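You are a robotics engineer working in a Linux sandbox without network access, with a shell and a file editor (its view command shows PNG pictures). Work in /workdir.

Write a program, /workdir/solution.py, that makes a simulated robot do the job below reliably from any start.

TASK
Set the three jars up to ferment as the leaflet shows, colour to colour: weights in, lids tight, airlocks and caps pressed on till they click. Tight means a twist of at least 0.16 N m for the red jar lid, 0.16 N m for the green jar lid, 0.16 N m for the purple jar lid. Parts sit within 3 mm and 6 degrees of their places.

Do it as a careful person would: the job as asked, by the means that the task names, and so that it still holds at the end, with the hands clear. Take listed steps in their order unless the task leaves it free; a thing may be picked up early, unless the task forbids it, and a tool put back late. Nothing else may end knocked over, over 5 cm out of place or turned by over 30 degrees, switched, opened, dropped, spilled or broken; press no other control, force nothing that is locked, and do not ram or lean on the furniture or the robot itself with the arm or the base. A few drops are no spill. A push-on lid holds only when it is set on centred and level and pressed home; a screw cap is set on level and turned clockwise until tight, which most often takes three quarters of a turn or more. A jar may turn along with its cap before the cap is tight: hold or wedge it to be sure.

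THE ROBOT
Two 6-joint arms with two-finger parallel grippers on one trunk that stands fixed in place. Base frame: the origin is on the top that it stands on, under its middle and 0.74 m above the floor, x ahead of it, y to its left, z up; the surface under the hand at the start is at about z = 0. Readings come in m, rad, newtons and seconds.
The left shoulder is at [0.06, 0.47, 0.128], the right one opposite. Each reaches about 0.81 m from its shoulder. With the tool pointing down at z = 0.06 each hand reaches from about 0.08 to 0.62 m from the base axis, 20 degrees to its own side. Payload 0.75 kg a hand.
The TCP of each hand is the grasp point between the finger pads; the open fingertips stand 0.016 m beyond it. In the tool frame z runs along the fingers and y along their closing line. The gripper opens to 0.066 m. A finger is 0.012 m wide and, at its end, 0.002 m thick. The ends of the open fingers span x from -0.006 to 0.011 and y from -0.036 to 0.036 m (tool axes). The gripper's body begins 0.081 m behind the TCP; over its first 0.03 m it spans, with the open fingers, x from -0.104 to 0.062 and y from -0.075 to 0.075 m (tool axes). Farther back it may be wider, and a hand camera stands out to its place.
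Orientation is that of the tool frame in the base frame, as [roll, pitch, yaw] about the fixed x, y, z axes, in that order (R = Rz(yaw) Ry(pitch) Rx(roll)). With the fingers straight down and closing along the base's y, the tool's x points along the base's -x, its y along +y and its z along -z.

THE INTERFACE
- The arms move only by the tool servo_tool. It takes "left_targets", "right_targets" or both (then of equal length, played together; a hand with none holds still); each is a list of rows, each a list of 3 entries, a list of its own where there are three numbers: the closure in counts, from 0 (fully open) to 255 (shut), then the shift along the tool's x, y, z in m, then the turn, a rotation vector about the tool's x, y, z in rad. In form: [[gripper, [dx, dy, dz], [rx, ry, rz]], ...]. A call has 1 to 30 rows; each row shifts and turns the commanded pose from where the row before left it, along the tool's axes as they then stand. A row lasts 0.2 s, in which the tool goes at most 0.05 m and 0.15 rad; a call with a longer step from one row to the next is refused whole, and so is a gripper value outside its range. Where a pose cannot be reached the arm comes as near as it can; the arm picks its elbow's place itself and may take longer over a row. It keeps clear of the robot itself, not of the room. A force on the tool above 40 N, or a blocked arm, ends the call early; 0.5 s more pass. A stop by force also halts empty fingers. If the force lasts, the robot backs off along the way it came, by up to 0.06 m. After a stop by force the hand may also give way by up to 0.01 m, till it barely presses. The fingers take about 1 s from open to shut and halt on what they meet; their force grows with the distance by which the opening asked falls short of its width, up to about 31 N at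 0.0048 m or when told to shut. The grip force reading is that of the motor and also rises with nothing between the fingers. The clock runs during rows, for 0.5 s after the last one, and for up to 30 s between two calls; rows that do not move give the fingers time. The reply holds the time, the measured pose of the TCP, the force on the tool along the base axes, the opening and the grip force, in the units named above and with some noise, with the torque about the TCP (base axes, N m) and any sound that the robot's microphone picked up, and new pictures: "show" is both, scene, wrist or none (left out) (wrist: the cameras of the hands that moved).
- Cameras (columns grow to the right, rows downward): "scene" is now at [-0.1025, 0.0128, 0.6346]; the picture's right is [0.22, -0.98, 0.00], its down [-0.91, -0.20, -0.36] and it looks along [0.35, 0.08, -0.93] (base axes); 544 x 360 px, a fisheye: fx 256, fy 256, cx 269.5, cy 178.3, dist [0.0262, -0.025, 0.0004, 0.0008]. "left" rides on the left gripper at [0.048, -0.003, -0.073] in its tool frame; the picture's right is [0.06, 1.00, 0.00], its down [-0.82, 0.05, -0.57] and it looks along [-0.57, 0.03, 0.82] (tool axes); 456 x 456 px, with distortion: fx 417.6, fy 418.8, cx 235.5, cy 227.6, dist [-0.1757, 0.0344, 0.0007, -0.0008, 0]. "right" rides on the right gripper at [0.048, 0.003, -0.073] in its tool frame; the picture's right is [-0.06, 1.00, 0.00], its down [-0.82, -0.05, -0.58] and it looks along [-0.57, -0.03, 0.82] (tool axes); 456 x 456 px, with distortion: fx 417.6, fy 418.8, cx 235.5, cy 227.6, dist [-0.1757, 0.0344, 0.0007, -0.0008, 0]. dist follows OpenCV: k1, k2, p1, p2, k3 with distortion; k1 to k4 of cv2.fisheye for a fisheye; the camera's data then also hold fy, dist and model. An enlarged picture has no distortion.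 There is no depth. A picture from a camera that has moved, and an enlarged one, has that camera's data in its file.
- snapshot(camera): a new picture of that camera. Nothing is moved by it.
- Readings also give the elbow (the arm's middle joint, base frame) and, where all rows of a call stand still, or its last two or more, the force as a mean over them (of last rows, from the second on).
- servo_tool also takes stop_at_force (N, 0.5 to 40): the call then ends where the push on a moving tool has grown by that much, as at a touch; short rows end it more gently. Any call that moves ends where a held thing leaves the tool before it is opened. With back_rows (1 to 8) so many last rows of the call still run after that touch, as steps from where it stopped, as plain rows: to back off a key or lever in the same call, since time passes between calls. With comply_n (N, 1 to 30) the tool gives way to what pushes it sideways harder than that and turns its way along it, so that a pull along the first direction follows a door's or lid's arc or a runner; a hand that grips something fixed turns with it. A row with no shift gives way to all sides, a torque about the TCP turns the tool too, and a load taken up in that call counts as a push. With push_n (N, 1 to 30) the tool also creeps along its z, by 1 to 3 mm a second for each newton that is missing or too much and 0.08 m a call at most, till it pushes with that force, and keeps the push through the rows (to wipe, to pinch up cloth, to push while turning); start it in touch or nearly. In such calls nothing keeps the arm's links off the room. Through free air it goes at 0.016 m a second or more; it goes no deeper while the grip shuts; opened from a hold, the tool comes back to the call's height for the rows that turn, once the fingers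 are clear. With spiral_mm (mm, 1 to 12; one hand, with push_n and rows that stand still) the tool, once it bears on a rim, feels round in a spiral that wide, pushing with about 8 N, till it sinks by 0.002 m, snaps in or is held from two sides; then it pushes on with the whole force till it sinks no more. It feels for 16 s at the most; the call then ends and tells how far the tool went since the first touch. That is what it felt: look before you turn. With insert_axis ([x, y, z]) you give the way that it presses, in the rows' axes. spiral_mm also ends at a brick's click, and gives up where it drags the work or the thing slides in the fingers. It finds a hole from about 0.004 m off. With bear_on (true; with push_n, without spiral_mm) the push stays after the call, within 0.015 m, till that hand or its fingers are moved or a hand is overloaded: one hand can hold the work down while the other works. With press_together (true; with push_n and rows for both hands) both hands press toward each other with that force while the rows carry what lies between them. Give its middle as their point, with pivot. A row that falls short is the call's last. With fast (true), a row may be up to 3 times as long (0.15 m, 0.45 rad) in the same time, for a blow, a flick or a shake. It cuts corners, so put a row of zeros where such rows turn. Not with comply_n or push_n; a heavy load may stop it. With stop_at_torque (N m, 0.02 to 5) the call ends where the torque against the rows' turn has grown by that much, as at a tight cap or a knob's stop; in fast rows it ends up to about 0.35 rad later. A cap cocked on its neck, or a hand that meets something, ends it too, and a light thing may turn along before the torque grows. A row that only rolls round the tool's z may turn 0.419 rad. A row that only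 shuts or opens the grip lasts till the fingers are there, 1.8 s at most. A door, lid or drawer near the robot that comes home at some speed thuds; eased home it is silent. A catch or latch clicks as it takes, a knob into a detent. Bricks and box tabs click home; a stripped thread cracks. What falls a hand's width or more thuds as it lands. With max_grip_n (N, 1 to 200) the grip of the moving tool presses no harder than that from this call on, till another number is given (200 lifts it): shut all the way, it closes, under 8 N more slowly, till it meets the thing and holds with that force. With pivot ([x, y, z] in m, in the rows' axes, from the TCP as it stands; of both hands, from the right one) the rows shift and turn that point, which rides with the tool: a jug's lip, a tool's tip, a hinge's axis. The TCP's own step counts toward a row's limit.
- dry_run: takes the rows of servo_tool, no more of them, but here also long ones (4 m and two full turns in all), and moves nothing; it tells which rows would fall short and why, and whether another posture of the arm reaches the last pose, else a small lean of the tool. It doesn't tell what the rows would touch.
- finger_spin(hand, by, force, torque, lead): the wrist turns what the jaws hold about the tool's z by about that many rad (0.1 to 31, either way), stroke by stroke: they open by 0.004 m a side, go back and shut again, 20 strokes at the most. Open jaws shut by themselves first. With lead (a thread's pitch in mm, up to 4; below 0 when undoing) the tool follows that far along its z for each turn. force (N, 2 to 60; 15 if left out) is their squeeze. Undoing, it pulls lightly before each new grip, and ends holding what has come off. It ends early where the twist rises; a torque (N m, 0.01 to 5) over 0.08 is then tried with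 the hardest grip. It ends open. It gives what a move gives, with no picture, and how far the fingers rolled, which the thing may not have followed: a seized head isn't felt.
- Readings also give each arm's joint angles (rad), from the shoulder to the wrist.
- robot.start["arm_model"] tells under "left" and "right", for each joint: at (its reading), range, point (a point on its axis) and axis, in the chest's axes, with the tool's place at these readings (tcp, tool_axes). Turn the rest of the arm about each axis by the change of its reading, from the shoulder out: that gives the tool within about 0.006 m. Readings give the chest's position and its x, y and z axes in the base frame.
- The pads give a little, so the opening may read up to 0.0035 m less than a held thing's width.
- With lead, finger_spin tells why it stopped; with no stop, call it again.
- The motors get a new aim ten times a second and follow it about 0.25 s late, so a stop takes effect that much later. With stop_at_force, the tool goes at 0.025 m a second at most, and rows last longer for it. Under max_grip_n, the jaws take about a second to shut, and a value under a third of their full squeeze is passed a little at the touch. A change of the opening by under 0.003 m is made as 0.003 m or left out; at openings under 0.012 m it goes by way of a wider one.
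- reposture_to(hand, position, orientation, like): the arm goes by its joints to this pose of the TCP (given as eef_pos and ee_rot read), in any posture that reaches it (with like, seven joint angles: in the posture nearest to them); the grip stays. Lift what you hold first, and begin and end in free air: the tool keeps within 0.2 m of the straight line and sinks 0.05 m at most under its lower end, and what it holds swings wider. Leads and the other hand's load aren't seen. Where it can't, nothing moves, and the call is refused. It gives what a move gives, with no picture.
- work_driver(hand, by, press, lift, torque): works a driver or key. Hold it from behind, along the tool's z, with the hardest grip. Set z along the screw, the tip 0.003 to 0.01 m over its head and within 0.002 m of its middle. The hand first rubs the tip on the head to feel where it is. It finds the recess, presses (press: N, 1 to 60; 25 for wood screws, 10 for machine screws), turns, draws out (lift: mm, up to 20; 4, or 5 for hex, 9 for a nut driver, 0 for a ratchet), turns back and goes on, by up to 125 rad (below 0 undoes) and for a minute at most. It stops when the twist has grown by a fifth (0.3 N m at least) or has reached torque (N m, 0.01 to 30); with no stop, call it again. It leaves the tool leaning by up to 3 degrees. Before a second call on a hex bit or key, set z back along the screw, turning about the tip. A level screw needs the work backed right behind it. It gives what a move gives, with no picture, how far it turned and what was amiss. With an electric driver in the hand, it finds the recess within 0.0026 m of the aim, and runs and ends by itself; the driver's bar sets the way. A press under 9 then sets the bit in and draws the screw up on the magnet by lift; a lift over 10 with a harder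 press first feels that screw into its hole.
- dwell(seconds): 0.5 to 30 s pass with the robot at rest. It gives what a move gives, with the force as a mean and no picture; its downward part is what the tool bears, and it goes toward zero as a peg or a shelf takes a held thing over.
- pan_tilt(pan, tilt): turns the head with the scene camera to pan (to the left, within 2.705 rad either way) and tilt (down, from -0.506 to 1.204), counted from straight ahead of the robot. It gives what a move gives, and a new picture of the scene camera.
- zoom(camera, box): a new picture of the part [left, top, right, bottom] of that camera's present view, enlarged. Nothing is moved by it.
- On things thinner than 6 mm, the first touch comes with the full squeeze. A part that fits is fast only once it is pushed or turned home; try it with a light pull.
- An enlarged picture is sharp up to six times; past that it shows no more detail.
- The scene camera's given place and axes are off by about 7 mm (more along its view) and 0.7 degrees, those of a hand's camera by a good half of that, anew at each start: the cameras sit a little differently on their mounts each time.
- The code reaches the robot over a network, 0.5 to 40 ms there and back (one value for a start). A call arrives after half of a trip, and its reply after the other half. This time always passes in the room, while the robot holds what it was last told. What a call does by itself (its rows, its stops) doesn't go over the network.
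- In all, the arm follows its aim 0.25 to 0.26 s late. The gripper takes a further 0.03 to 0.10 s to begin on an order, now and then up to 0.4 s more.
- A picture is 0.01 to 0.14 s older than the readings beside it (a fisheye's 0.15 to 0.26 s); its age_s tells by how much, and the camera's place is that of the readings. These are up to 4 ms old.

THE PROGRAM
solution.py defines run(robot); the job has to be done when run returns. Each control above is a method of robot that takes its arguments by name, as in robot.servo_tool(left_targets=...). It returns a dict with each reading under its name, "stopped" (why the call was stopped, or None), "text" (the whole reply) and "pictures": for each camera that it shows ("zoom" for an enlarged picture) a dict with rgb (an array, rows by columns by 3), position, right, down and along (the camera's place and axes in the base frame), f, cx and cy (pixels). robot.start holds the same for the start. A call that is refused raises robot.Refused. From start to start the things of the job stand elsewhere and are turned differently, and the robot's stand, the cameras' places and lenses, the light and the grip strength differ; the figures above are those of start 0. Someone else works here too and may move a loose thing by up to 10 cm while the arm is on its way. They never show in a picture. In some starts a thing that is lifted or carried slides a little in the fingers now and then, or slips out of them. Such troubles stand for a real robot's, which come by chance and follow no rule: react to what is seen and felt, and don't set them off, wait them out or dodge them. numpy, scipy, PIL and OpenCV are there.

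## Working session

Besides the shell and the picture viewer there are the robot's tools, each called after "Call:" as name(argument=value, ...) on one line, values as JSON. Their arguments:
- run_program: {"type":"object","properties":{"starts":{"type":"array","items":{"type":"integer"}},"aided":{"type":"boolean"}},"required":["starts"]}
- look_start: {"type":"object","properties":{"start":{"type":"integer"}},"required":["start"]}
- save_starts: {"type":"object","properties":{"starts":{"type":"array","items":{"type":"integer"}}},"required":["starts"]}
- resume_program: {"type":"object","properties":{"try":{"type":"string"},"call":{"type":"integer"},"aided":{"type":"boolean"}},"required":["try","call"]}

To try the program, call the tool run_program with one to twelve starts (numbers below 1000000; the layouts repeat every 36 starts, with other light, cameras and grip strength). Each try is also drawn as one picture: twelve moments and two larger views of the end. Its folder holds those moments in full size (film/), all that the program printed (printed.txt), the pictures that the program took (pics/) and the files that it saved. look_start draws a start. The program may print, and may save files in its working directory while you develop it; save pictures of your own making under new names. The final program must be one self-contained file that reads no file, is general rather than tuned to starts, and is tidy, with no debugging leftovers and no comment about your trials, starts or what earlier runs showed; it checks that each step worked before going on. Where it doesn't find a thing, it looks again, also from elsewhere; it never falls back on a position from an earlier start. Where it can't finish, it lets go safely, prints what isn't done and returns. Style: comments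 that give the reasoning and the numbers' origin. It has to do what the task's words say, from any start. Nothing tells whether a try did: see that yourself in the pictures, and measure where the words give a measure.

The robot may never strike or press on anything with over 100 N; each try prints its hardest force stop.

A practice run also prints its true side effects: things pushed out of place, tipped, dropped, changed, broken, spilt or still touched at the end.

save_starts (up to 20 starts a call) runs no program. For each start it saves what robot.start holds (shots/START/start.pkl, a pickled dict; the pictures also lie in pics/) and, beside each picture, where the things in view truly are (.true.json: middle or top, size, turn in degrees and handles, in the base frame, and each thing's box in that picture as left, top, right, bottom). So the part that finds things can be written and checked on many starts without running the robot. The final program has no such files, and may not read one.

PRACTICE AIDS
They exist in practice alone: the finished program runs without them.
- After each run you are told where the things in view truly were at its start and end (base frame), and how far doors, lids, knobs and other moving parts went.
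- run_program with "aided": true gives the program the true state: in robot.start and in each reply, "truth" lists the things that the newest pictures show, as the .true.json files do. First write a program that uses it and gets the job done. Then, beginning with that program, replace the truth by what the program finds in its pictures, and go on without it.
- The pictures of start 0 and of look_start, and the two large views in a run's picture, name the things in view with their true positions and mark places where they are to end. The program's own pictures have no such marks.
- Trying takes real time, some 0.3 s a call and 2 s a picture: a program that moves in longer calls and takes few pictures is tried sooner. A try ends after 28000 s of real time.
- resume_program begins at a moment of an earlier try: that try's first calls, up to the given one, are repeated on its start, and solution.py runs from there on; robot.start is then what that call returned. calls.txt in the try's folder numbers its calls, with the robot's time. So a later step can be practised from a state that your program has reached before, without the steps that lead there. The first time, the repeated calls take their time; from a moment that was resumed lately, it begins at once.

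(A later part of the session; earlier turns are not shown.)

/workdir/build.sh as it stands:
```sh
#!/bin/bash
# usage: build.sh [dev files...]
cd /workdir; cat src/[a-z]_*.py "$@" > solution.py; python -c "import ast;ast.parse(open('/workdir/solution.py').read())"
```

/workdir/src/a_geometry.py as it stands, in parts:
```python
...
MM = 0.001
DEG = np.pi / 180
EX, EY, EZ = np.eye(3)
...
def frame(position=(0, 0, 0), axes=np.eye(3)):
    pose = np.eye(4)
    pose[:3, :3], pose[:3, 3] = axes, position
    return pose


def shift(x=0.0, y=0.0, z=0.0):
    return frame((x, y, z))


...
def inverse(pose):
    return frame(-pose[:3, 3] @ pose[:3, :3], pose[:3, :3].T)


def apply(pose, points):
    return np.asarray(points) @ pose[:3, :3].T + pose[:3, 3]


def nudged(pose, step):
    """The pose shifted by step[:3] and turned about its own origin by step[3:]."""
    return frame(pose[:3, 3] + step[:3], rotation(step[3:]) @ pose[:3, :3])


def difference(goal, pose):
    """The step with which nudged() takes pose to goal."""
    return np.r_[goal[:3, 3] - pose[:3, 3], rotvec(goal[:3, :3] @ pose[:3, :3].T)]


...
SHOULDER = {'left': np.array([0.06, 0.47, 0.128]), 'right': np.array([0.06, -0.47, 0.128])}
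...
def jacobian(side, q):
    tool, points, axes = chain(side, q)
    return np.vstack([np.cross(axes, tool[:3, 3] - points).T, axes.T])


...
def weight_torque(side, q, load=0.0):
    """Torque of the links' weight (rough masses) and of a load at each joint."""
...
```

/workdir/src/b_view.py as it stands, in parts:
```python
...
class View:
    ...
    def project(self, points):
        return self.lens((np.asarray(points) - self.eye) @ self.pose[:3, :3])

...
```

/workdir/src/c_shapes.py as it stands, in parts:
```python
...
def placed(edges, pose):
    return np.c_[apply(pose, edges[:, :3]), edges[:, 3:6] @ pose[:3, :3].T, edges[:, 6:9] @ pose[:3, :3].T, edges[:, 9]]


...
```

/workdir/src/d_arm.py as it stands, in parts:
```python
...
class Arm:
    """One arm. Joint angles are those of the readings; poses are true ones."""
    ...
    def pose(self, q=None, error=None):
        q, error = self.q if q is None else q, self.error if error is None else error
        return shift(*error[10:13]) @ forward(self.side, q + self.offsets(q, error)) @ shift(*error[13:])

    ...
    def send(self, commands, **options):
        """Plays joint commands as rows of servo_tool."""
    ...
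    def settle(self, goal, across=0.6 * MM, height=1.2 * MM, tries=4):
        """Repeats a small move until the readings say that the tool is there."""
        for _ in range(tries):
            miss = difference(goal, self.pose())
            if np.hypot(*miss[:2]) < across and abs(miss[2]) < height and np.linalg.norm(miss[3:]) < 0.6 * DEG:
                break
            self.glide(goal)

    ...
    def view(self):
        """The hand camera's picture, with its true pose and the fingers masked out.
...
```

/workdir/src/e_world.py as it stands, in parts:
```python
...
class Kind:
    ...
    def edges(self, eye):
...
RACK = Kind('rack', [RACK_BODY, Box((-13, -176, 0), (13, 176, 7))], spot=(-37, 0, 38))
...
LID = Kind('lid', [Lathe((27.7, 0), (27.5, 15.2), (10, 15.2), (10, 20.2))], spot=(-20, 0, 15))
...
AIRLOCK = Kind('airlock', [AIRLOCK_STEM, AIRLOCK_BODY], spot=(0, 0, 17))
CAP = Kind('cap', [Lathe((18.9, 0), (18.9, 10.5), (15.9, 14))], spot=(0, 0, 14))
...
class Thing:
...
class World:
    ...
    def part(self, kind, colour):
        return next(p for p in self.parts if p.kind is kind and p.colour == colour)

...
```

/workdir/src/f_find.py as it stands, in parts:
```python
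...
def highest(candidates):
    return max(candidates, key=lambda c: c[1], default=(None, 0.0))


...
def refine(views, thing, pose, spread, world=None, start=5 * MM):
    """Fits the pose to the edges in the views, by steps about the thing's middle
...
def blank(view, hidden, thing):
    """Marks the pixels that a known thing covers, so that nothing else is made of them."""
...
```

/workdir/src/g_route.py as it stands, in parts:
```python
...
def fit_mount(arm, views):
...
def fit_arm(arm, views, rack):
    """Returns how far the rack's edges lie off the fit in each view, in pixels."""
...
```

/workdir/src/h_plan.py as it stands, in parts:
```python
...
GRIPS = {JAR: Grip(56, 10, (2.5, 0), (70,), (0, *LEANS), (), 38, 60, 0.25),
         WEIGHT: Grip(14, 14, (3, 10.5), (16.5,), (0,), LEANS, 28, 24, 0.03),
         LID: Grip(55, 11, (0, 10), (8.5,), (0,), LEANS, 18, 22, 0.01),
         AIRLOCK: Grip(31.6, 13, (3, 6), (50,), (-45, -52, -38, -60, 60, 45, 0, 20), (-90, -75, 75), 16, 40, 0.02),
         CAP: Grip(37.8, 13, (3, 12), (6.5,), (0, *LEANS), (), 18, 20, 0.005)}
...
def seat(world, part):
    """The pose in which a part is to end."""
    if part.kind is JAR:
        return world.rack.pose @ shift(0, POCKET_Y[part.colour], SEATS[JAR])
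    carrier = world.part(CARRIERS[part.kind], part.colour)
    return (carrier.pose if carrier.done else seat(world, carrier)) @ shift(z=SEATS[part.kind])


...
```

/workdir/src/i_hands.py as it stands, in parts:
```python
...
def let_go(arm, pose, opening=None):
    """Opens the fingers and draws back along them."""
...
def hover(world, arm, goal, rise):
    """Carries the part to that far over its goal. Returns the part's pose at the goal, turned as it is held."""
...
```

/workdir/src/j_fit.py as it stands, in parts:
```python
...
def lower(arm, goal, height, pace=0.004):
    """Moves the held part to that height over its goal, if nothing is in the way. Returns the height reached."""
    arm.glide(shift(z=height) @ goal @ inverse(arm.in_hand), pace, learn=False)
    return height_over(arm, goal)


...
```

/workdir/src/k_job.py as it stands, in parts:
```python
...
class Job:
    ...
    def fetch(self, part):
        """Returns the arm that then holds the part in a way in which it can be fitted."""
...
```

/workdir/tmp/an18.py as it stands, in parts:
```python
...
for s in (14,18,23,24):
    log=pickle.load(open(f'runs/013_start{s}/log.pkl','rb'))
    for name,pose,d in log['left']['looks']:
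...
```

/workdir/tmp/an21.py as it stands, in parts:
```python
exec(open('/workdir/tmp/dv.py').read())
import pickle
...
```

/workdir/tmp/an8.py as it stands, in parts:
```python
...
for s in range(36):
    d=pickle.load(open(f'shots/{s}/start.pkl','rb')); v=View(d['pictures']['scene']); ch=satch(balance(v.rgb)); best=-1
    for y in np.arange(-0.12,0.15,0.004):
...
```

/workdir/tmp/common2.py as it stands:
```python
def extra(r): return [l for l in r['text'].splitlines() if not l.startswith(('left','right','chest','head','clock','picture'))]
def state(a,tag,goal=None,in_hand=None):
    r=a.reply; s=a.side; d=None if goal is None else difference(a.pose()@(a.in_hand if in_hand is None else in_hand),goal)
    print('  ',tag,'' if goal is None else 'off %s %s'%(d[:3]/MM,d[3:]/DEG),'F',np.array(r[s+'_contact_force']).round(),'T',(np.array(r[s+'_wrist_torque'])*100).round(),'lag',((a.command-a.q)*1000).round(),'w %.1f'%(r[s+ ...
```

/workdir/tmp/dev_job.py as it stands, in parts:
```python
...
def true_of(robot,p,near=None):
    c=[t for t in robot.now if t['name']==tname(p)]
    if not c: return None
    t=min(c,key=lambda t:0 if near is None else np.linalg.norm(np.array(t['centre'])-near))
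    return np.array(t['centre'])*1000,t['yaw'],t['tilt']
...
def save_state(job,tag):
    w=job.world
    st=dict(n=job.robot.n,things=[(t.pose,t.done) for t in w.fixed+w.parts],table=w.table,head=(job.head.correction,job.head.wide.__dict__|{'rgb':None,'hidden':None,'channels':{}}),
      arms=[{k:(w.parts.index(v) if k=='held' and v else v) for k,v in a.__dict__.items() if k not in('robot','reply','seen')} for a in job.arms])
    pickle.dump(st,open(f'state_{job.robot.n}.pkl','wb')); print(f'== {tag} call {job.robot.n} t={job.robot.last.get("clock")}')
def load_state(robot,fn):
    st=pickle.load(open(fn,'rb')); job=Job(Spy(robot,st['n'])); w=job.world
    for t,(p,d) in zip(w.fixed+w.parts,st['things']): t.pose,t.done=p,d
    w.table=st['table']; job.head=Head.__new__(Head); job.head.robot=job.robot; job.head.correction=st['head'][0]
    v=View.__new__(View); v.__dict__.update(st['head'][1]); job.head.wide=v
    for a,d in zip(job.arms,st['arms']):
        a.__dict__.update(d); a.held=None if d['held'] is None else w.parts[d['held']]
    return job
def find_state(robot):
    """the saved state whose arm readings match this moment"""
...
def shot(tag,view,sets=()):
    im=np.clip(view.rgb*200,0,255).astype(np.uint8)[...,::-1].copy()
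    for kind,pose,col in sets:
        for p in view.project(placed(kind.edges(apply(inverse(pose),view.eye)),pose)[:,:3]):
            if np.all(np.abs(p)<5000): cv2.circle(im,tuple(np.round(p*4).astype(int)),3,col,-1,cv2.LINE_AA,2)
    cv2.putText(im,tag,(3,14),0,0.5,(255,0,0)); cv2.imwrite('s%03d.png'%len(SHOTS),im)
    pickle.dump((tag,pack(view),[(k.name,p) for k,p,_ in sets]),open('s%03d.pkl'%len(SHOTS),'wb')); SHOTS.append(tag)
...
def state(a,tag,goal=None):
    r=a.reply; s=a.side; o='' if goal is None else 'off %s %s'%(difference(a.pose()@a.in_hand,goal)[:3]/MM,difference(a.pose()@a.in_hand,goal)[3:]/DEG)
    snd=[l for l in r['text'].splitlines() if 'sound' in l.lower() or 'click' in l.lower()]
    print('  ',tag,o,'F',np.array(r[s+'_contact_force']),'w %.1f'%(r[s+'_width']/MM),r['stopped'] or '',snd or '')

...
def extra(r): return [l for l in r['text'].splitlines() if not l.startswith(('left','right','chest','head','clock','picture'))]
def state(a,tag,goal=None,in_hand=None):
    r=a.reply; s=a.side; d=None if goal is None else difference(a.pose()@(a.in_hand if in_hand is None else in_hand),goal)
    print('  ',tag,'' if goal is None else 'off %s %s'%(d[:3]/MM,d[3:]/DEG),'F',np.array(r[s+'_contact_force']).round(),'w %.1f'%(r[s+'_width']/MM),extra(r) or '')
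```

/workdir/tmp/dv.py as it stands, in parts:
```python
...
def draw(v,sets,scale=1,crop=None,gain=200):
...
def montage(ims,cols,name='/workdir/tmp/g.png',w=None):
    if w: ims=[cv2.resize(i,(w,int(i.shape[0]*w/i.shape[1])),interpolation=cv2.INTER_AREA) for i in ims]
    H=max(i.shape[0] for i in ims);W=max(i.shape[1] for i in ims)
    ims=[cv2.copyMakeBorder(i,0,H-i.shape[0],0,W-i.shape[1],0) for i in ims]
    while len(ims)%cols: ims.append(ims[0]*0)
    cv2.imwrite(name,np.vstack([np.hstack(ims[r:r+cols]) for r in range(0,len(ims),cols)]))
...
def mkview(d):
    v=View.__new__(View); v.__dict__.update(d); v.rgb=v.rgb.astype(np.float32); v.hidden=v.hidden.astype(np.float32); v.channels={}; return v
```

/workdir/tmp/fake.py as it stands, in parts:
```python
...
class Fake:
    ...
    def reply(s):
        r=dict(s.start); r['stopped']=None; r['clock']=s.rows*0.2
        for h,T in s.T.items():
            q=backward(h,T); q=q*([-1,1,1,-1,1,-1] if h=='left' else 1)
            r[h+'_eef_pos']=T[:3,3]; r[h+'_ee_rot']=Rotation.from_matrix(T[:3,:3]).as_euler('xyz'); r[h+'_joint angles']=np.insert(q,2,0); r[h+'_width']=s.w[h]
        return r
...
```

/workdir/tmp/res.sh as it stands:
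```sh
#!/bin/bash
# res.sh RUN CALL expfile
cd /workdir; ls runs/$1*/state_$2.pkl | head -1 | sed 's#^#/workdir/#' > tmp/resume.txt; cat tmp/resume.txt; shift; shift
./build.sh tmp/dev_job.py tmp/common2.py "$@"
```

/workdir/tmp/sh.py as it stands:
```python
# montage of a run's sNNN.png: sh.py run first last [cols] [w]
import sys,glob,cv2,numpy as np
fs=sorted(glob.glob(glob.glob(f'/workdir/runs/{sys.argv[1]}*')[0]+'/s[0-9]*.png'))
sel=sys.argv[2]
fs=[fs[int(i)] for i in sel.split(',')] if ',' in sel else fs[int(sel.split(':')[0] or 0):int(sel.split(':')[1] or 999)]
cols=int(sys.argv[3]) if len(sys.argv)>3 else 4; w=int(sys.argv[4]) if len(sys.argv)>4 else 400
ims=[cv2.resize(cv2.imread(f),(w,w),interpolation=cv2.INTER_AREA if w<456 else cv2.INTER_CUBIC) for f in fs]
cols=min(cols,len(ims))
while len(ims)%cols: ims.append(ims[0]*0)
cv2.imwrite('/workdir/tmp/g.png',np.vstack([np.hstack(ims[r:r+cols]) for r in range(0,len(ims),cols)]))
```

```bash
cd /workdir && cat > tmp/an22.py <<'EOF'
exec(open('/workdir/tmp/dv.py').read())
np.set_printoptions(precision=1,suppress=True,linewidth=200)
s=int(sys.argv[1]); side=sys.argv[2]
log=pickle.load(open(f'runs/013_start{s}/log.pkl','rb'))
for sd in SHOULDER:
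    e=log[sd]['error']; m=log[sd]['mount']
    print(sd,'off',e[:6]/DEG,'sag',(e[6:10]/DEG).round(2).tolist(),e[10:]/MM,'mount',m[:3]/MM,m[3:]/DEG)
class R: start=pickle.load(open(f'shots/{s}/start.pkl','rb'))
arm=Arm(R,side); rack=Thing(RACK,'rack',log['rack'])
views=[mkview(d) for d in log[side]['views']]
fit_mount(arm,views); r=fit_arm(arm,views,rack); e=arm.error; m=arm.mount
print(side,'off',e[:6]/DEG,'sag',(e[6:10]/DEG).round(2).tolist(),e[10:]/MM,'mount',m[:3]/MM,m[3:]/DEG); print(r.round(2).tolist())
ims=[]
for v in views:
    ed=placed(RACK.edges(apply(inverse(rack.pose),v.eye)),rack.pose)
    print(v.q/DEG, arm.pose(v.q)[:3,3]/MM)
    ims.append(draw(v,[(v.project(ed[:,:3]),(0,0,255))],1))
montage(ims,4)
EOF
python tmp/an22.py 14 right; for s in 18 23 24; do python tmp/an22.py $s left | head -4; done;  python tmp/an22.py 14 right >/dev/null
```

```text
left off [-1.2  0.5  0.9  4.   1.2  0.7] sag [-0.01, -0.23, -0.28, -0.03] [ 5.3 -2.9  0.4 -0.5 -0.4 -0.2] mount [-0.1  5.2 -3.2] [-0.3  0.2 -0.3]
right off [-1.4 -0.5 -0.3  4.8 -0.4 -0.8] sag [-0.0, 0.09, 0.01, -0.06] [-1.1 -5.3 -1.4 -1.   0.   1.3] mount [ 3.7  2.6 -1.7] [-0.5 -0.1 -0.5]
right off [-1.4 -0.5 -0.3  4.8 -0.4 -0.8] sag [-0.0, 0.11, 0.01, -0.07] [-1.  -5.2 -1.4 -1.1 -0.   1.4] mount [ 3.7  2.6 -1.7] [-0.5 -0.1 -0.5]
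[0.23, 0.15, 0.36, 0.26, 0.21, 0.19, 0.32, 0.2]
[  79.3   41.1   50.5  -41.9   79.1 -156. ] [295.5  63.  150.7]
[  51.9   13.5   96.4   -3.3   40.5 -137.2] [379.8 -79.5 131.1]
[ 37.6  26.9  69.6  25.7  93.9 -28.8] [ 366.6 -124.   166.5]
[ 76.7  -6.1 120.2 -40.5  64.   10.8] [ 242.8 -188.7  141.2]
[66.1 15.9 81.3 -3.8 84.2 52.4] [242.  -82.1 163.2]
[ 43.9  -5.1 120.4  46.7  37.6  71.7] [ 302.  -125.3  167.9]
[ 62.8  21.3  84.5  15.   30.7 133.1] [313.   61.5 167.2]
[ 63.5  46.2  40.9  -8.6  99.2 136.9] [322.6  -8.6 110.8]
left off [-0.8 -0.9  1.5  0.5  1.4 -1.7] sag [0.02, -0.08, 0.21, -0.2] [13.1 -0.6 -1.1  0.  -1.5 -1.1] mount [-3.   5.6  1.3] [-0.4 -0.1 -0.3]
right off [-0.7 -1.   0.2  2.4  0.5  1.8] sag [0.02, 0.01, -0.03, -0.09] [ 1.4 -2.3 -3.5 -1.2 -0.2  1.6] mount [-1.5  1.9 -3.2] [ 0.1  0.1 -0. ]
left off [-0.8 -0.8  1.4  0.5  1.4 -1.7] sag [0.01, -0.07, 0.2, -0.23] [13.  -0.5 -1.  -0.  -1.5 -1.1] mount [-3.   5.6  1.3] [-0.4 -0.1 -0.3]
[0.25, 0.1, 0.26, 0.15, 0.13, 0.43, 0.31, 0.46]
left off [ 0.3 -0.5 -0.2 -1.9  1.  -0.3] sag [0.01, 0.04, -0.26, -0.88] [ 5.4  1.6 -3.4 -0.2  0.9  0.6] mount [ 0.   0.3 -6.2] [ 0.4 -0.3  0.7]
right off [ 1.2  0.   0.8 -3.6 -3.   1.6] sag [0.03, -0.29, -0.28, 0.13] [-12.    0.8  -1.7   0.1   0.8  -0.9] mount [ 1.5  2.6 -4.1] [ 0.  -0.2  0.6]
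left off [ 0.3 -0.5 -0.3 -1.9  1.  -0.3] sag [0.01, 0.05, -0.26, -0.93] [ 5.6  1.6 -3.5 -0.2  0.8  0.5] mount [ 0.   0.3 -6.2] [ 0.4 -0.3  0.7]
[0.14, 0.22, 0.33, 0.41, 0.24, 0.11, 0.15, 0.28]
left off [-1.6  0.5 -0.5  6.1 -3.8  1.8] sag [-0.0, 0.03, -0.05, 0.49] [-14.9  -4.6   1.2  -0.9   0.5   2.9] mount [ 2.5  0.5 -3.8] [-0.1 -0.7 -0.4]
right off [ 0.4  0.3  0.4 -1.   0.4 -0.7] sag [-0.04, -0.19, -0.16, -0.25] [ 0.5 -0.  -3.4  0.  -0.9 -0.5] mount [-2.  -0.4  3.2] [-0.4 -0.1 -0. ]
left off [-1.6  0.5 -0.3  6.1 -3.8  1.8] sag [-0.0, -0.0, 0.01, 0.55] [-14.8  -4.6   1.5  -0.9   0.5   3.1] mount [ 2.5  0.5 -3.8] [-0.1 -0.7 -0.4]
[0.21, 0.42, 0.22, 0.1, 0.12, 0.33, 0.22, 0.69]
```

View /workdir/tmp/g.png

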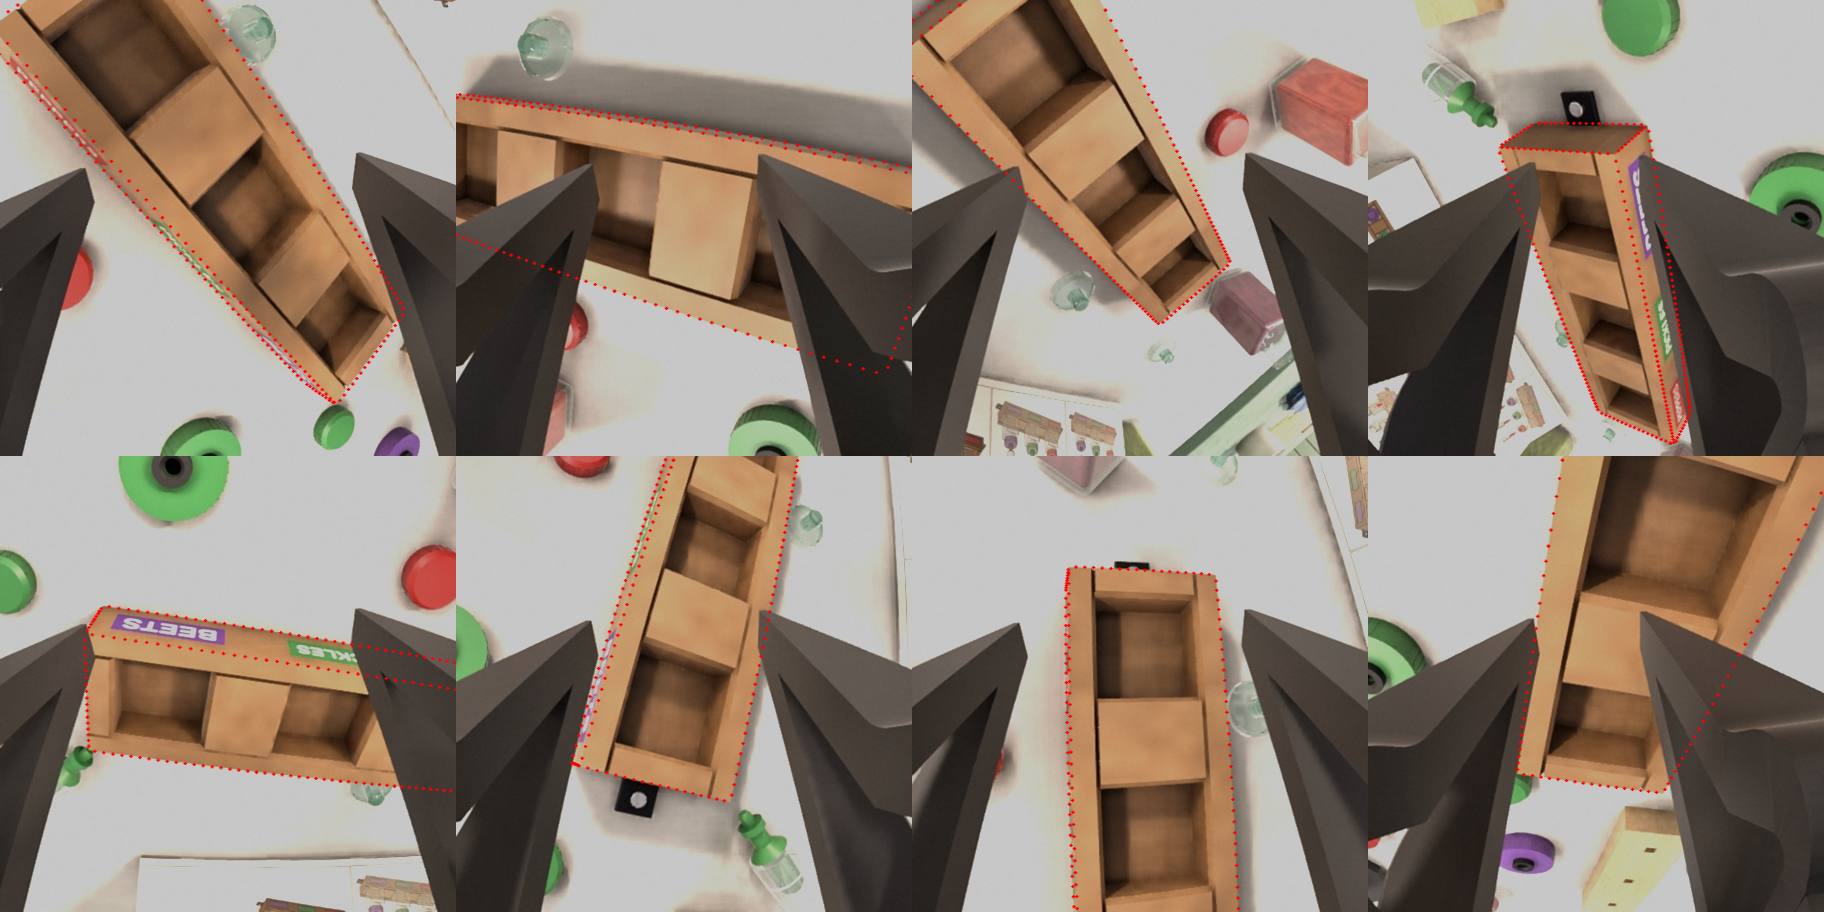

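```bash
cd /workdir && cat runs/014_start14/printed.txt | cut -c1-250 | head -40; ls runs/014_start14/pics | head -70 | tr '\n' ' '; cat runs/014_start14/pics/$(ls runs/014_start14/pics | grep right.json | tail -1)
```

```text
rack [340.9  -0.5   0. ]
== purple jar call 48 t=106.2
Traceback (most recent call last):
  File "solution.py", line 1532, in run
    a=job.fetch(p); g=GRIPS[kind]
  File "solution.py", line 1447, in fetch
    pick(world, arm, part, in_hand)
    ~~~~^^^^^^^^^^^^^^^^^^^^^^^^^^^
  File "solution.py", line 1348, in pick
    tool = approach(world, arm, part, in_hand)
  File "solution.py", line 1318, in approach
    views.append(arm.view())
                 ~~~~~~~~^^
  File "solution.py", line 558, in view
    reply = reply or self.call('snapshot', camera=self.side)
                     ~~~~~~~~~^^^^^^^^^^^^^^^^^^^^^^^^^^^^^^
  File "solution.py", line 445, in call
    return self.note(getattr(self.robot, control)(**arguments))
           ~~~~~~~~~^^^^^^^^^^^^^^^^^^^^^^^^^^^^^^^^^^^^^^^^^^^
  File "solution.py", line 440, in note
    self.reply, self.q, self.opening = reply, read_joints(reply, self.side), reply[self.side + '_width']
                                              ~~~~~~~~~~~^^^^^^^^^^^^^^^^^^
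  File "solution.py", line 166, in read_joints
    q = np.array(reply[side + '_joint angles'])[[0, 1, 3, 4, 5, 6]]
                 ~~~~~^^^^^^^^^^^^^^^^^^^^^^^^
KeyError: 'left_joint angles'
000_left.json 000_left.png 000_right.json 000_right.png 000_scene.json 000_scene.png 006_scene.json 006_scene.png 007_zoom.json 007_zoom.png 008_zoom.json 008_zoom.png 009_zoom.json 009_zoom.png 010_zoom.json 010_zoom.png 011_zoom.json 011_zoom.png 012_zoom.json 012_zoom.png 013_zoom.json 013_zoom.png 014_zoom.json 014_zoom.png 017_left.json 017_left.png 019_left.json 019_left.png 022_left.json 022_left.png 024_left.json 024_left.png 027_left.json 027_left.png 030_left.json 030_left.png 032_left.json 032_left.png 035_left.json 035_left.png 042_right.json 042_right.png 045_right.json 045_right.png 048_right.json 048_right.png 051_right.json 051_right.png 053_right.json 053_right.png 056_right.json 056_right.png 059_right.json 059_right.png 061_right.json 061_right.png 065_left.json 065_left.png {"position": [0.4862, -0.134, 0.1686], "right": [0.4059, -0.6363, -0.6561], "down": [-0.5436, -0.7451, 0.3863], "along": [-0.7347, 0.1999, -0.6483], "f": 417.6, "cx": 235.5, "cy": 227.6, "fy": 418.8, "dist": [-0.1757, 0.0344, 0.0007, -0.0008, 0], "model": "radial", "age_s": 0.028}
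```

```bash
cd /workdir && cat > tmp/exp5.py <<'EOF'
def experiment(robot):
    job=load_state(robot,find_state(robot)); w=job.world; R=job.robot
    p=w.part(AIRLOCK,'purple'); lid=w.part(LID,'purple')
    a=job.arms[1]
    t=Thing(LID,'purple'); v=a.view()
    lid.pose,sh=highest(refine([v],t,shift(z=z)@lid.pose,np.array([5*MM,5*MM,6*MM,.01,.01,.001])) for z in (0,0.003,0.006)); print(lid.pose[:3,3]/MM,sh)
    for k in range(3):
        try: a=job.fetch(p); break
        except Trouble as e: print('trouble',e)
    print(a.side, 'tilt',np.arccos(a.in_hand[2,2])/DEG)
    goal=hover(w,a,seat(w,p),GRIPS[AIRLOCK].rise); state(a,'hover',goal); print(a.q/DEG)
    v=a.view(); print('   true',true_of(R,p),apply(a.pose()@a.in_hand,AIRLOCK.middle)/MM); shot('hover',v,[(AIRLOCK,a.pose()@a.in_hand,(0,255,0)),(LID,lid.pose,(0,0,255))])
    save_state(job,'hover')
EOF
tmp/res.sh 024 332 tmp/exp5.py
```

```text
/workdir/runs/024_start14/state_332.pkl
```

Call:
resume_program(try="024_start14", call=332, aided=true)

```text
start 14: the program ran to its end; ended at 694 s after 17 calls; force stops 0; side effects: ferment purple airlock is still touched; picture: runs/025_start14/film.png
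truly, at the start (base frame, m): jar of peppers middle [0.171, 0.065, 0.055], turned -3.0 degrees; glass weight middle [0.428, 0.072, 0.012], turned 10.0 degrees; jar of pickles middle [0.552, 0.387, 0.055], turned -95.0 degrees; glass weight middle [0.418, 0.26, 0.012], turned -151.0 degrees; jar of beets middle [0.313, 0.256, 0.055], turned 143.0 degrees; glass weight middle [0.177, 0.322, 0.012], turned -168.0 degrees; red jar lid middle [0.157, -0.324, 0.011], turned 60.0 degrees; red airlock middle [0.276, -0.468, 0.016], turned -132.0 degrees; red airlock cap middle [0.25, 0.047, 0.007], turned 94.0 degrees; green jar lid middle [0.216, -0.113, 0.011], turned -167.0 degrees; green airlock middle [0.448, -0.181, 0.016], turned 141.0 degrees; green airlock cap middle [0.296, -0.211, 0.007], turned -105.0 degrees; purple jar lid middle [0.32, -0.321, 0.011], turned -77.0 degrees; purple airlock middle [0.498, -0.304, 0.016], turned -14.0 degrees; purple airlock cap middle [0.235, -0.247, 0.007], turned 81.0 degrees; leaflet middle [0.632, 0.106, 0.133], turned -82.0 degrees
truly, at the end (base frame, m): jar of peppers middle [0.35, 0.105, 0.065], turned -1.0 degrees; glass weight middle [0.351, -0.106, 0.106], turned 155.0 degrees; jar of pickles middle [0.35, 0.0, 0.065], turned -2.0 degrees; glass weight middle [0.351, 0.001, 0.106], turned -169.0 degrees; jar of beets middle [0.35, -0.105, 0.065], turned -2.0 degrees; glass weight middle [0.352, 0.106, 0.106], turned -98.0 degrees; red jar lid middle [0.35, 0.105, 0.123], turned -143.0 degrees; red airlock middle [0.276, -0.468, 0.016], turned -132.0 degrees; red airlock cap middle [0.25, 0.047, 0.007], turned 94.0 degrees; green jar lid middle [0.35, 0.0, 0.118], turned -80.0 degrees; green airlock middle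 [0.448, -0.181, 0.016], turned 141.0 degrees; green airlock cap middle [0.296, -0.211, 0.007], turned -105.0 degrees; purple jar lid middle [0.35, -0.105, 0.118], turned 169.0 degrees; purple airlock middle [0.344, -0.106, 0.174], turned -36.0 degrees; purple airlock cap middle [0.235, -0.247, 0.007], turned 81.0 degrees; airlock block middle [0.42, -0.325, 0.011], turned -90.0 degrees
resume /workdir/runs/024_start14/state_332.pkl [np.float64(0.0119), np.float64(0.0008)]
[ 338.6 -106.6  108.2] 0.7884615384615384
  sight purple airlock [ 0.9 -0.1  1.4]
  hold purple airlock w=30.4 share 0.83 [ 0.6  0.1 -1.8] [0.3 0.8 0.5]
right tilt 120.7489894507649
  hold purple airlock w=30.4 share 0.74 [ 0.7  0.2 -0.1] [ 0.  -0.1  0. ]
   hover off [-0.1 -0.2 15.9] [ 0.2 -0.   0. ] F [10.  5.  1.] T [ -8. -22. -20.] lag [  4. -25.   2.   6.   4.  -1.] w 30.4 
[31.9 26.5 80.  51.4 93.2 68.4]
   true (array([ 344., -106.,  174.]), -36.0, 2) [ 337.6 -107.1  175.6]
== hover call 349 t=693.6
```

```bash
cd /workdir && python tmp/sh.py 025 0:4 4 456
```

```text
(no output)
```

View /workdir/tmp/g.png

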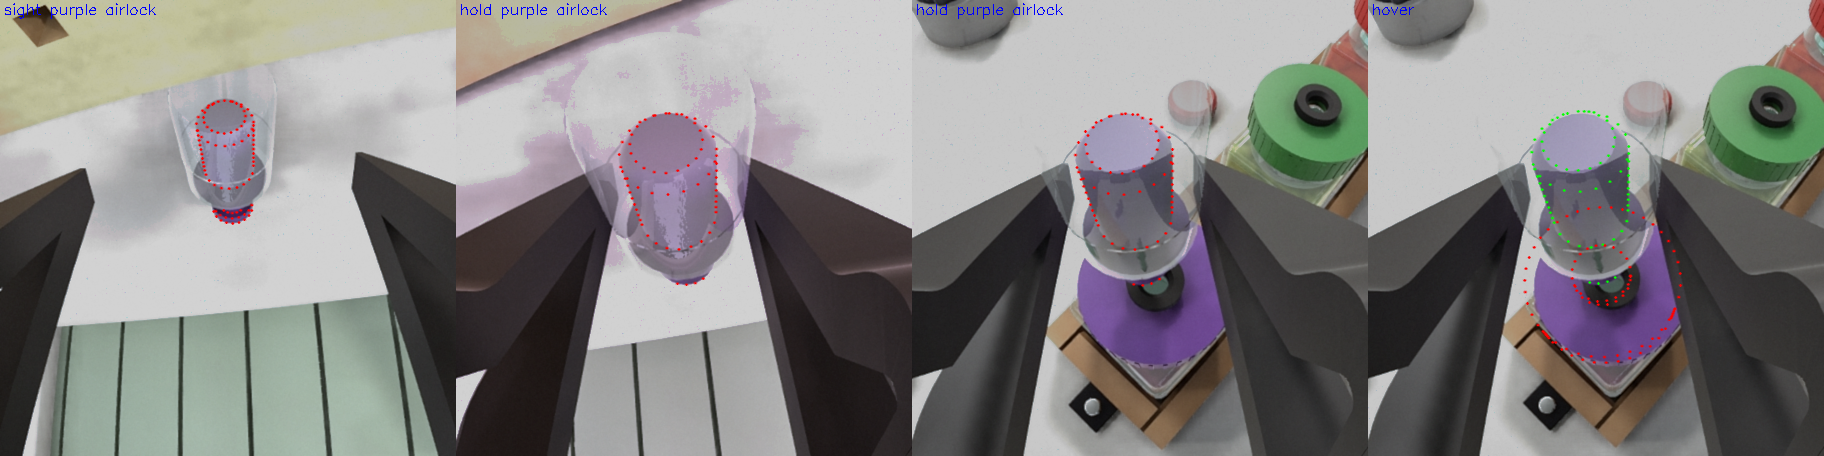

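```bash
cd /workdir && cat >> tmp/common2.py <<'EOF'
def see_carrier(w,a,carrier):
    v=a.view(); held=Thing(a.held.kind,pose=a.pose()@a.in_hand); blank(v,v.hidden,held)
    sp=np.array([5*MM,5*MM,5*MM,.005,.005,.001])
    pose,sh=highest(refine([v],carrier,shift(*d)@carrier.pose,sp) for d in ((0,0,0),(.004,0,0),(-.004,0,0),(0,.004,0),(0,-.004,0)))
    print('  carrier',difference(pose,carrier.pose)[:3]/MM,'%.2f'%sh); carrier.pose=pose
    shot('carrier',v,[(held.kind,held.pose,(0,255,0)),(carrier.kind,pose,(0,0,255))])
def tr(a,R,p,tag='true'):
    v=a.view(); shot(tag,v); print('   ',tag,true_of(R,p))
EOF
cat > tmp/exp6.py <<'EOF'
def experiment(robot):
    job=load_state(robot,find_state(robot)); w=job.world; R=job.robot
    a=job.arms[1]; p=a.held; lid=w.part(LID,'purple')
    for k in range(2):
        see_carrier(w,a,lid); cur=a.pose()@a.in_hand
        goal=frame(seat(w,p)[:3,3],nudged(cur,np.r_[0,0,0,np.cross(cur[:3,2],EZ)])[:3,:3])
        a.settle(shift(z=0.014)@goal@inverse(a.in_hand)); state(a,'hover',goal); tr(a,R,p)
    save_state(job,'aligned')
    for h in (10,7,4):
        lower(a,goal,h*MM,0.003); state(a,f'h{h}',goal)
    tr(a,R,p)
    axis=(-EZ@a.pose()[:3,:3]).tolist()
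    try: a.send([a.command]*10,push_n=25,insert_axis=axis,spiral_mm=3)
    except Stopped: pass
    state(a,'pushed',goal); print(a.reply['clock']); tr(a,R,p); state(a,'still',goal)
    let_go(a,goal); tr(a,R,p)
EOF
tmp/res.sh 025 349 tmp/exp6.py
```

```text
/workdir/runs/025_start14/state_349.pkl
```

Call:
resume_program(try="025_start14", call=349, aided=true)

```text
start 14: the program ran to its end; ended at 724 s after 14 calls; force stops 0; side effects: none; picture: runs/026_start14/film.png
truly, at the start (base frame, m): jar of peppers middle [0.171, 0.065, 0.055], turned -3.0 degrees; glass weight middle [0.428, 0.072, 0.012], turned 10.0 degrees; jar of pickles middle [0.552, 0.387, 0.055], turned -95.0 degrees; glass weight middle [0.418, 0.26, 0.012], turned -151.0 degrees; jar of beets middle [0.313, 0.256, 0.055], turned 143.0 degrees; glass weight middle [0.177, 0.322, 0.012], turned -168.0 degrees; red jar lid middle [0.157, -0.324, 0.011], turned 60.0 degrees; red airlock middle [0.276, -0.468, 0.016], turned -132.0 degrees; red airlock cap middle [0.25, 0.047, 0.007], turned 94.0 degrees; green jar lid middle [0.216, -0.113, 0.011], turned -167.0 degrees; green airlock middle [0.448, -0.181, 0.016], turned 141.0 degrees; green airlock cap middle [0.296, -0.211, 0.007], turned -105.0 degrees; purple jar lid middle [0.32, -0.321, 0.011], turned -77.0 degrees; purple airlock middle [0.498, -0.304, 0.016], turned -14.0 degrees; purple airlock cap middle [0.235, -0.247, 0.007], turned 81.0 degrees; leaflet middle [0.632, 0.106, 0.133], turned -82.0 degrees
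truly, at the end (base frame, m): jar of peppers middle [0.35, 0.105, 0.065], turned -1.0 degrees; jar of pickles middle [0.35, 0.0, 0.065], turned -2.0 degrees; glass weight middle [0.351, 0.001, 0.106], turned -169.0 degrees; jar of beets middle [0.35, -0.105, 0.065], turned 0.0 degrees; red jar lid middle [0.35, 0.105, 0.123], turned -143.0 degrees; red airlock middle [0.276, -0.468, 0.016], turned -132.0 degrees; red airlock cap middle [0.25, 0.047, 0.007], turned 94.0 degrees; green jar lid middle [0.35, 0.0, 0.118], turned -80.0 degrees; green airlock middle [0.448, -0.181, 0.016], turned 141.0 degrees; green airlock cap middle [0.296, -0.211, 0.007], turned -105.0 degrees; purple jar lid middle [0.35, -0.105, 0.118], turned 171.0 degrees; purple airlock middle [0.35, -0.104, 0.161], turned -40.0 degrees; purple airlock cap middle [0.235, -0.247, 0.007], turned 81.0 degrees; airlock block middle [0.42, -0.325, 0.011], turned -90.0 degrees; leaflet middle [0.632, 0.106, 0.133], turned -82.0 degrees
resume /workdir/runs/025_start14/state_349.pkl [np.float64(0.0119), np.float64(0.0006)]
  carrier [ 2.8  1.3 -1.7] 0.56
   hover off [ 0.2  0.3 14.4] [ 0.1 -0.3  0.1] F [-16.  -8.  -3.] T [  0. -28. -21.] lag [ -1.  -5. -12.  11.   6.   1.] w 30.4 
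    true (array([ 348., -104.,  171.]), -36.0, 2)
  carrier [0.4 0.  0.4] 0.76
   hover off [-0.   0.5 14.1] [ 0.1 -0.3  0. ] F [-14.  -9.  -3.] T [  0. -21. -17.] lag [ -1.  -6. -10.  11.   5.   1.] w 30.4 
    true (array([ 348., -104.,  171.]), -36.0, 2)
== aligned call 354 t=698.2
   h10 off [ 0.4 -0.7  8.8] [-0.   0.  -0.3] F [4. 2. 6.] T [-7. 21. 19.] lag [-2. -4. -4.  8.  3.  2.] w 30.4 
   h7 off [ 0.5 -0.3  8.1] [ 0.2 -0.1 -0.1] F [-14. -10.   1.] T [ -7. -17. -11.] lag [  6.  -3. -13.   4.   2.   1.] w 30.4 
   h4 off [0.4 0.1 4.3] [ 0.3  0.  -0.3] F [6. 1. 7.] T [-13.  12.  22.] lag [ 6. -4. -1.  1.  1.  3.] w 30.4 
    true (array([ 348., -104.,  161.]), -36.0, 2)
   pushed off [0.7 1.3 3.7] [ 1.1  0.7 -2.5] F [10.  3. 17.] T [-18.  41.  34.] lag [ -0. -26.  -4.   9.   1.  -0.] w 30.4 ['the right tool went since the first touch: [0.0007, 0.0005, -0.0006]']
719.0
    true (array([ 349., -104.,  161.]), -38.0, 2)
   still off [0.7 1.  3.6] [ 1.1  0.8 -2.5] F [ 9.  4. 16.] T [-15.  40.  29.] lag [  0. -25.  -6.   8.   1.  -0.] w 30.4 
    true (array([ 350., -104.,  161.]), -40.0, 0)
```

```bash
cd /workdir && cat > tmp/an23.py <<'EOF'
exec(open('/workdir/tmp/dv.py').read())
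rows=[]
for fn in sorted(glob.glob('runs/02*/sends.pkl'))+sorted(glob.glob('runs/01*/sends.pkl')):
    for side,anch,cmd,q,w,n in pickle.load(open(fn,'rb')):
        if anch: rows.append((side,cmd-q,jacobian(side,q).T@w,weight_torque(side,q),q))
print(len(rows))
for side in SHOULDER:
  r=[x for x in rows if x[0]==side]
  L=np.array([x[1] for x in r]); T=np.array([x[2] for x in r]); G=np.array([x[3] for x in r])
  for j in range(6):
    A=np.c_[T[:,j],G[:,j],np.ones(len(r))]
    c=np.linalg.lstsq(A,L[:,j]*1000,rcond=None)[0]
    A2=np.c_[L[:,j]*1000,G[:,j],np.ones(len(r))]; c2=np.linalg.lstsq(A2,T[:,j],rcond=None)[0]
    print(side,j,len(r),'lag=',c,'res %.1f'%np.std(A@c-L[:,j]*1000),'rev C %.1f'%(1/c2[0]),'sdT %.2f'%T[:,j].std())
EOF
python tmp/an23.py
```

```text
285
left 0 169 lag= [-1.051  0.     3.605] res 3.4 rev C -29.4 sdT 0.62
left 1 169 lag= [ -2.777  -1.043 -11.074] res 16.1 rev C -16.7 sdT 2.59
left 2 169 lag= [-1.725 -0.639 -4.8  ] res 5.3 rev C -2.8 sdT 3.88
left 3 169 lag= [ -0.95  -11.725   0.229] res 2.2 rev C -79.0 sdT 0.26
left 4 169 lag= [  0.732 -17.329   3.205] res 5.0 rev C 6.4 sdT 2.45
left 5 169 lag= [-72.2     0.      3.837] res 5.1 rev C -218.3 sdT 0.05
right 0 116 lag= [-1.677  0.    -0.724] res 3.5 rev C -13.1 sdT 0.80
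right 1 116 lag= [-3.05  -1.509 -3.691] res 14.0 rev C -12.0 sdT 2.67
right 2 116 lag= [ -1.64    5.649 -20.211] res 6.4 rev C -3.5 sdT 3.62
right 3 116 lag= [ -2.09  -12.744  -1.328] res 3.9 rev C -49.9 sdT 0.39
right 4 116 lag= [  0.248 -18.256  -4.03 ] res 5.1 rev C 21.2 sdT 2.24
right 5 116 lag= [-45.825   0.      0.293] res 3.9 rev C -208.4 sdT 0.05
```

```bash
cd /workdir && cat > tmp/exp7.py <<'EOF'
GIVE=np.array([23,3.8,4.4,13,27,60])*1e-3
def experiment(robot):
    job=load_state(robot,find_state(robot)); w=job.world; R=job.robot
    a=job.arms[1]; p=a.held; cur=a.pose()@a.in_hand
    goal=frame(seat(w,p)[:3,3],nudged(cur,np.r_[0,0,0,np.cross(cur[:3,2],EZ)])[:3,:3])
    for h in (10,4,0):
        lower(a,goal,h*MM,0.003); state(a,f'h{h}',goal)
    base=a.command.copy(); J=jacobian(a.side,a.q); arm_=(a.pose()@a.in_hand)[:3,3]-a.pose()[:3,3]
    per=GIVE*(J.T@np.r_[-EZ,np.cross(arm_,-EZ)]); print('per N',per*1000,J@per*1000)
    for F in (5,10,15,20,25,30,35):
        q0=a.q
        try: a.send([base+per*(F-2.5),base+per*F,base+per*F,base+per*F])
        except Stopped: state(a,'stop',goal); break
        state(a,f'F{F}',goal); print('      dq',(a.q-q0)*1000)
        if extra(a.reply): break
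    tr(a,R,p)
    a.send([base+per*F*k for k in (0.6,0.3,0)]); state(a,'relaxed',goal)
    let_go(a,goal); tr(a,R,p); p.done=True
    save_state(job,'in')
EOF
tmp/res.sh 026 354 tmp/exp7.py
```

```text
/workdir/runs/026_start14/state_354.pkl
```

Call:
resume_program(try="026_start14", call=354, aided=true)

```text
start 14: the program ran to its end; ended at 711 s after 11 calls; force stops 0; side effects: none; picture: runs/027_start14/film.png
truly, at the start (base frame, m): jar of peppers middle [0.171, 0.065, 0.055], turned -3.0 degrees; glass weight middle [0.428, 0.072, 0.012], turned 10.0 degrees; jar of pickles middle [0.552, 0.387, 0.055], turned -95.0 degrees; glass weight middle [0.418, 0.26, 0.012], turned -151.0 degrees; jar of beets middle [0.313, 0.256, 0.055], turned 143.0 degrees; glass weight middle [0.177, 0.322, 0.012], turned -168.0 degrees; red jar lid middle [0.157, -0.324, 0.011], turned 60.0 degrees; red airlock middle [0.276, -0.468, 0.016], turned -132.0 degrees; red airlock cap middle [0.25, 0.047, 0.007], turned 94.0 degrees; green jar lid middle [0.216, -0.113, 0.011], turned -167.0 degrees; green airlock middle [0.448, -0.181, 0.016], turned 141.0 degrees; green airlock cap middle [0.296, -0.211, 0.007], turned -105.0 degrees; purple jar lid middle [0.32, -0.321, 0.011], turned -77.0 degrees; purple airlock middle [0.498, -0.304, 0.016], turned -14.0 degrees; purple airlock cap middle [0.235, -0.247, 0.007], turned 81.0 degrees; leaflet middle [0.632, 0.106, 0.133], turned -82.0 degrees
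truly, at the end (base frame, m): jar of peppers middle [0.35, 0.105, 0.065], turned -1.0 degrees; jar of pickles middle [0.35, 0.0, 0.065], turned -2.0 degrees; jar of beets middle [0.35, -0.105, 0.065], turned -1.0 degrees; glass weight middle [0.352, 0.106, 0.106], turned -98.0 degrees; red jar lid middle [0.35, 0.105, 0.123], turned -143.0 degrees; red airlock middle [0.276, -0.468, 0.016], turned -132.0 degrees; red airlock cap middle [0.25, 0.047, 0.007], turned 94.0 degrees; green jar lid middle [0.35, 0.0, 0.118], turned -80.0 degrees; green airlock middle [0.448, -0.181, 0.016], turned 141.0 degrees; green airlock cap middle [0.296, -0.211, 0.007], turned -105.0 degrees; purple jar lid middle [0.35, -0.105, 0.118], turned 170.0 degrees; purple airlock middle [0.35, -0.105, 0.16], turned -36.0 degrees; purple airlock cap middle [0.235, -0.247, 0.007], turned 81.0 degrees; airlock block middle [0.42, -0.325, 0.011], turned -90.0 degrees; leaflet middle [0.632, 0.106, 0.133], turned -82.0 degrees
resume /workdir/runs/026_start14/state_354.pkl [np.float64(0.0119), np.float64(0.0004)]
   h10 off [ 0.4 -0.   9.7] [ 0.   0.2 -0.3] F [2. 2. 5.] T [-18.  14.  25.] lag [-3. -7.  1.  5. -1. -2.] w 30.4 
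   h4 off [ 0.9 -0.2  4.2] [ 0.2 -0.  -0.1] F [ 4. -0.  6.] T [-8. 16. 20.] lag [ 6. -6.  3.  4. -2.  2.] w 30.4 
   h0 off [0.8 0.2 3.8] [ 0.6  0.5 -0.7] F [ 8.  0. 12.] T [-15.  28.  19.] lag [ 9. -1.  1. -9. -3. -6.] w 30.4 
per N [ 0.   1.6  1.  -2.  -1.9  0.1] [ 0.2 -0.2 -1.4 -2.9  0.1 -0.8]
   F5 off [1.  0.4 3.9] [ 0.5  0.5 -0.8] F [ 6. -3. 15.] T [-5. 45. 25.] lag [  9.   7.   6. -19. -12.  -7.] w 30.4 
      dq [-0.1 -0.  -0.4  0.3 -1.   1.6]
   F10 off [1.1 0.4 3.7] [ 0.5  0.5 -0.9] F [ 7. -3. 22.] T [-21.  40.  32.] lag [  9.  15.  10. -30. -20.  -7.] w 30.4 
      dq [-0.2 -0.3  1.   0.3 -1.5  0.3]
   F15 off [1.5 0.3 2.9] [ 0.3  0.5 -1. ] F [ 2. -5. 25.] T [-11.  66.  43.] lag [  9.  24.  15. -37. -26.  -9.] w 30.4 ['heard: snap']
      dq [ 0.5  0.1  0.4 -2.6 -3.3  2.5]
    true (array([ 350., -104.,  160.]), -36.0, 1)
   relaxed off [1.4 0.4 2.9] [ 0.4  0.4 -0.9] F [ 0. -3.  7.] T [  6.  -4. -30.] lag [ 8. -1. -1. -7.  2. -8.] w 30.4 
    true (array([ 350., -105.,  160.]), -36.0, 0)
== in call 365 t=711.3
```

```bash
cd /workdir
cat > tmp/exp8.py <<'EOF'
GIVE=np.array([23,3.8,4.4,13,27,60])*1e-3
def experiment(robot):
    job=load_state(robot,find_state(robot)); w=job.world; R=job.robot
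    p=w.part(CAP,'purple'); air=w.part(AIRLOCK,'purple'); lid=w.part(LID,'purple')
    a=job.fetch(p); print(a.side, 'tilt',np.arccos(-a.in_hand[2,2])/DEG)
    goal=hover(w,a,seat(w,p),0.022); state(a,'hover',goal); print(a.q/DEG)
    tr(a,R,p); print(true_of(R,air))
    for k in range(2):
        see_carrier(w,a,lid); air.pose=seat(w,air); cur=a.pose()@a.in_hand
        goal=frame(seat(w,p)[:3,3],nudged(cur,np.r_[0,0,0,np.cross(cur[:3,2],EZ)])[:3,:3])
        a.settle(shift(z=0.018)@goal@inverse(a.in_hand)); state(a,'hover',goal); tr(a,R,p)
    save_state(job,'aligned')
    for h in (12,8,4,0):
        lower(a,goal,h*MM,0.003); state(a,f'h{h}',goal); tr(a,R,p)
    base=a.command.copy(); J=jacobian(a.side,a.q); arm_=(a.pose()@a.in_hand)[:3,3]-a.pose()[:3,3]
    per=GIVE*(J.T@np.r_[-EZ,np.cross(arm_,-EZ)]); print('per N',per*1000,J@per*1000)
    for F in (4,8,12,16,20,24,28):
        q0=a.q
        try: a.send([base+per*(F-2),base+per*F,base+per*F,base+per*F])
        except Stopped: state(a,'stop',goal); break
        state(a,f'F{F}',goal)
        if extra(a.reply): break
    tr(a,R,p)
    a.send([base+per*F*k for k in (0.6,0.3,0)]); state(a,'relaxed',goal)
    let_go(a,goal); tr(a,R,p); p.done=True
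EOF
tmp/res.sh 027 365 tmp/exp8.py
```

```text
/workdir/runs/027_start14/state_365.pkl
```

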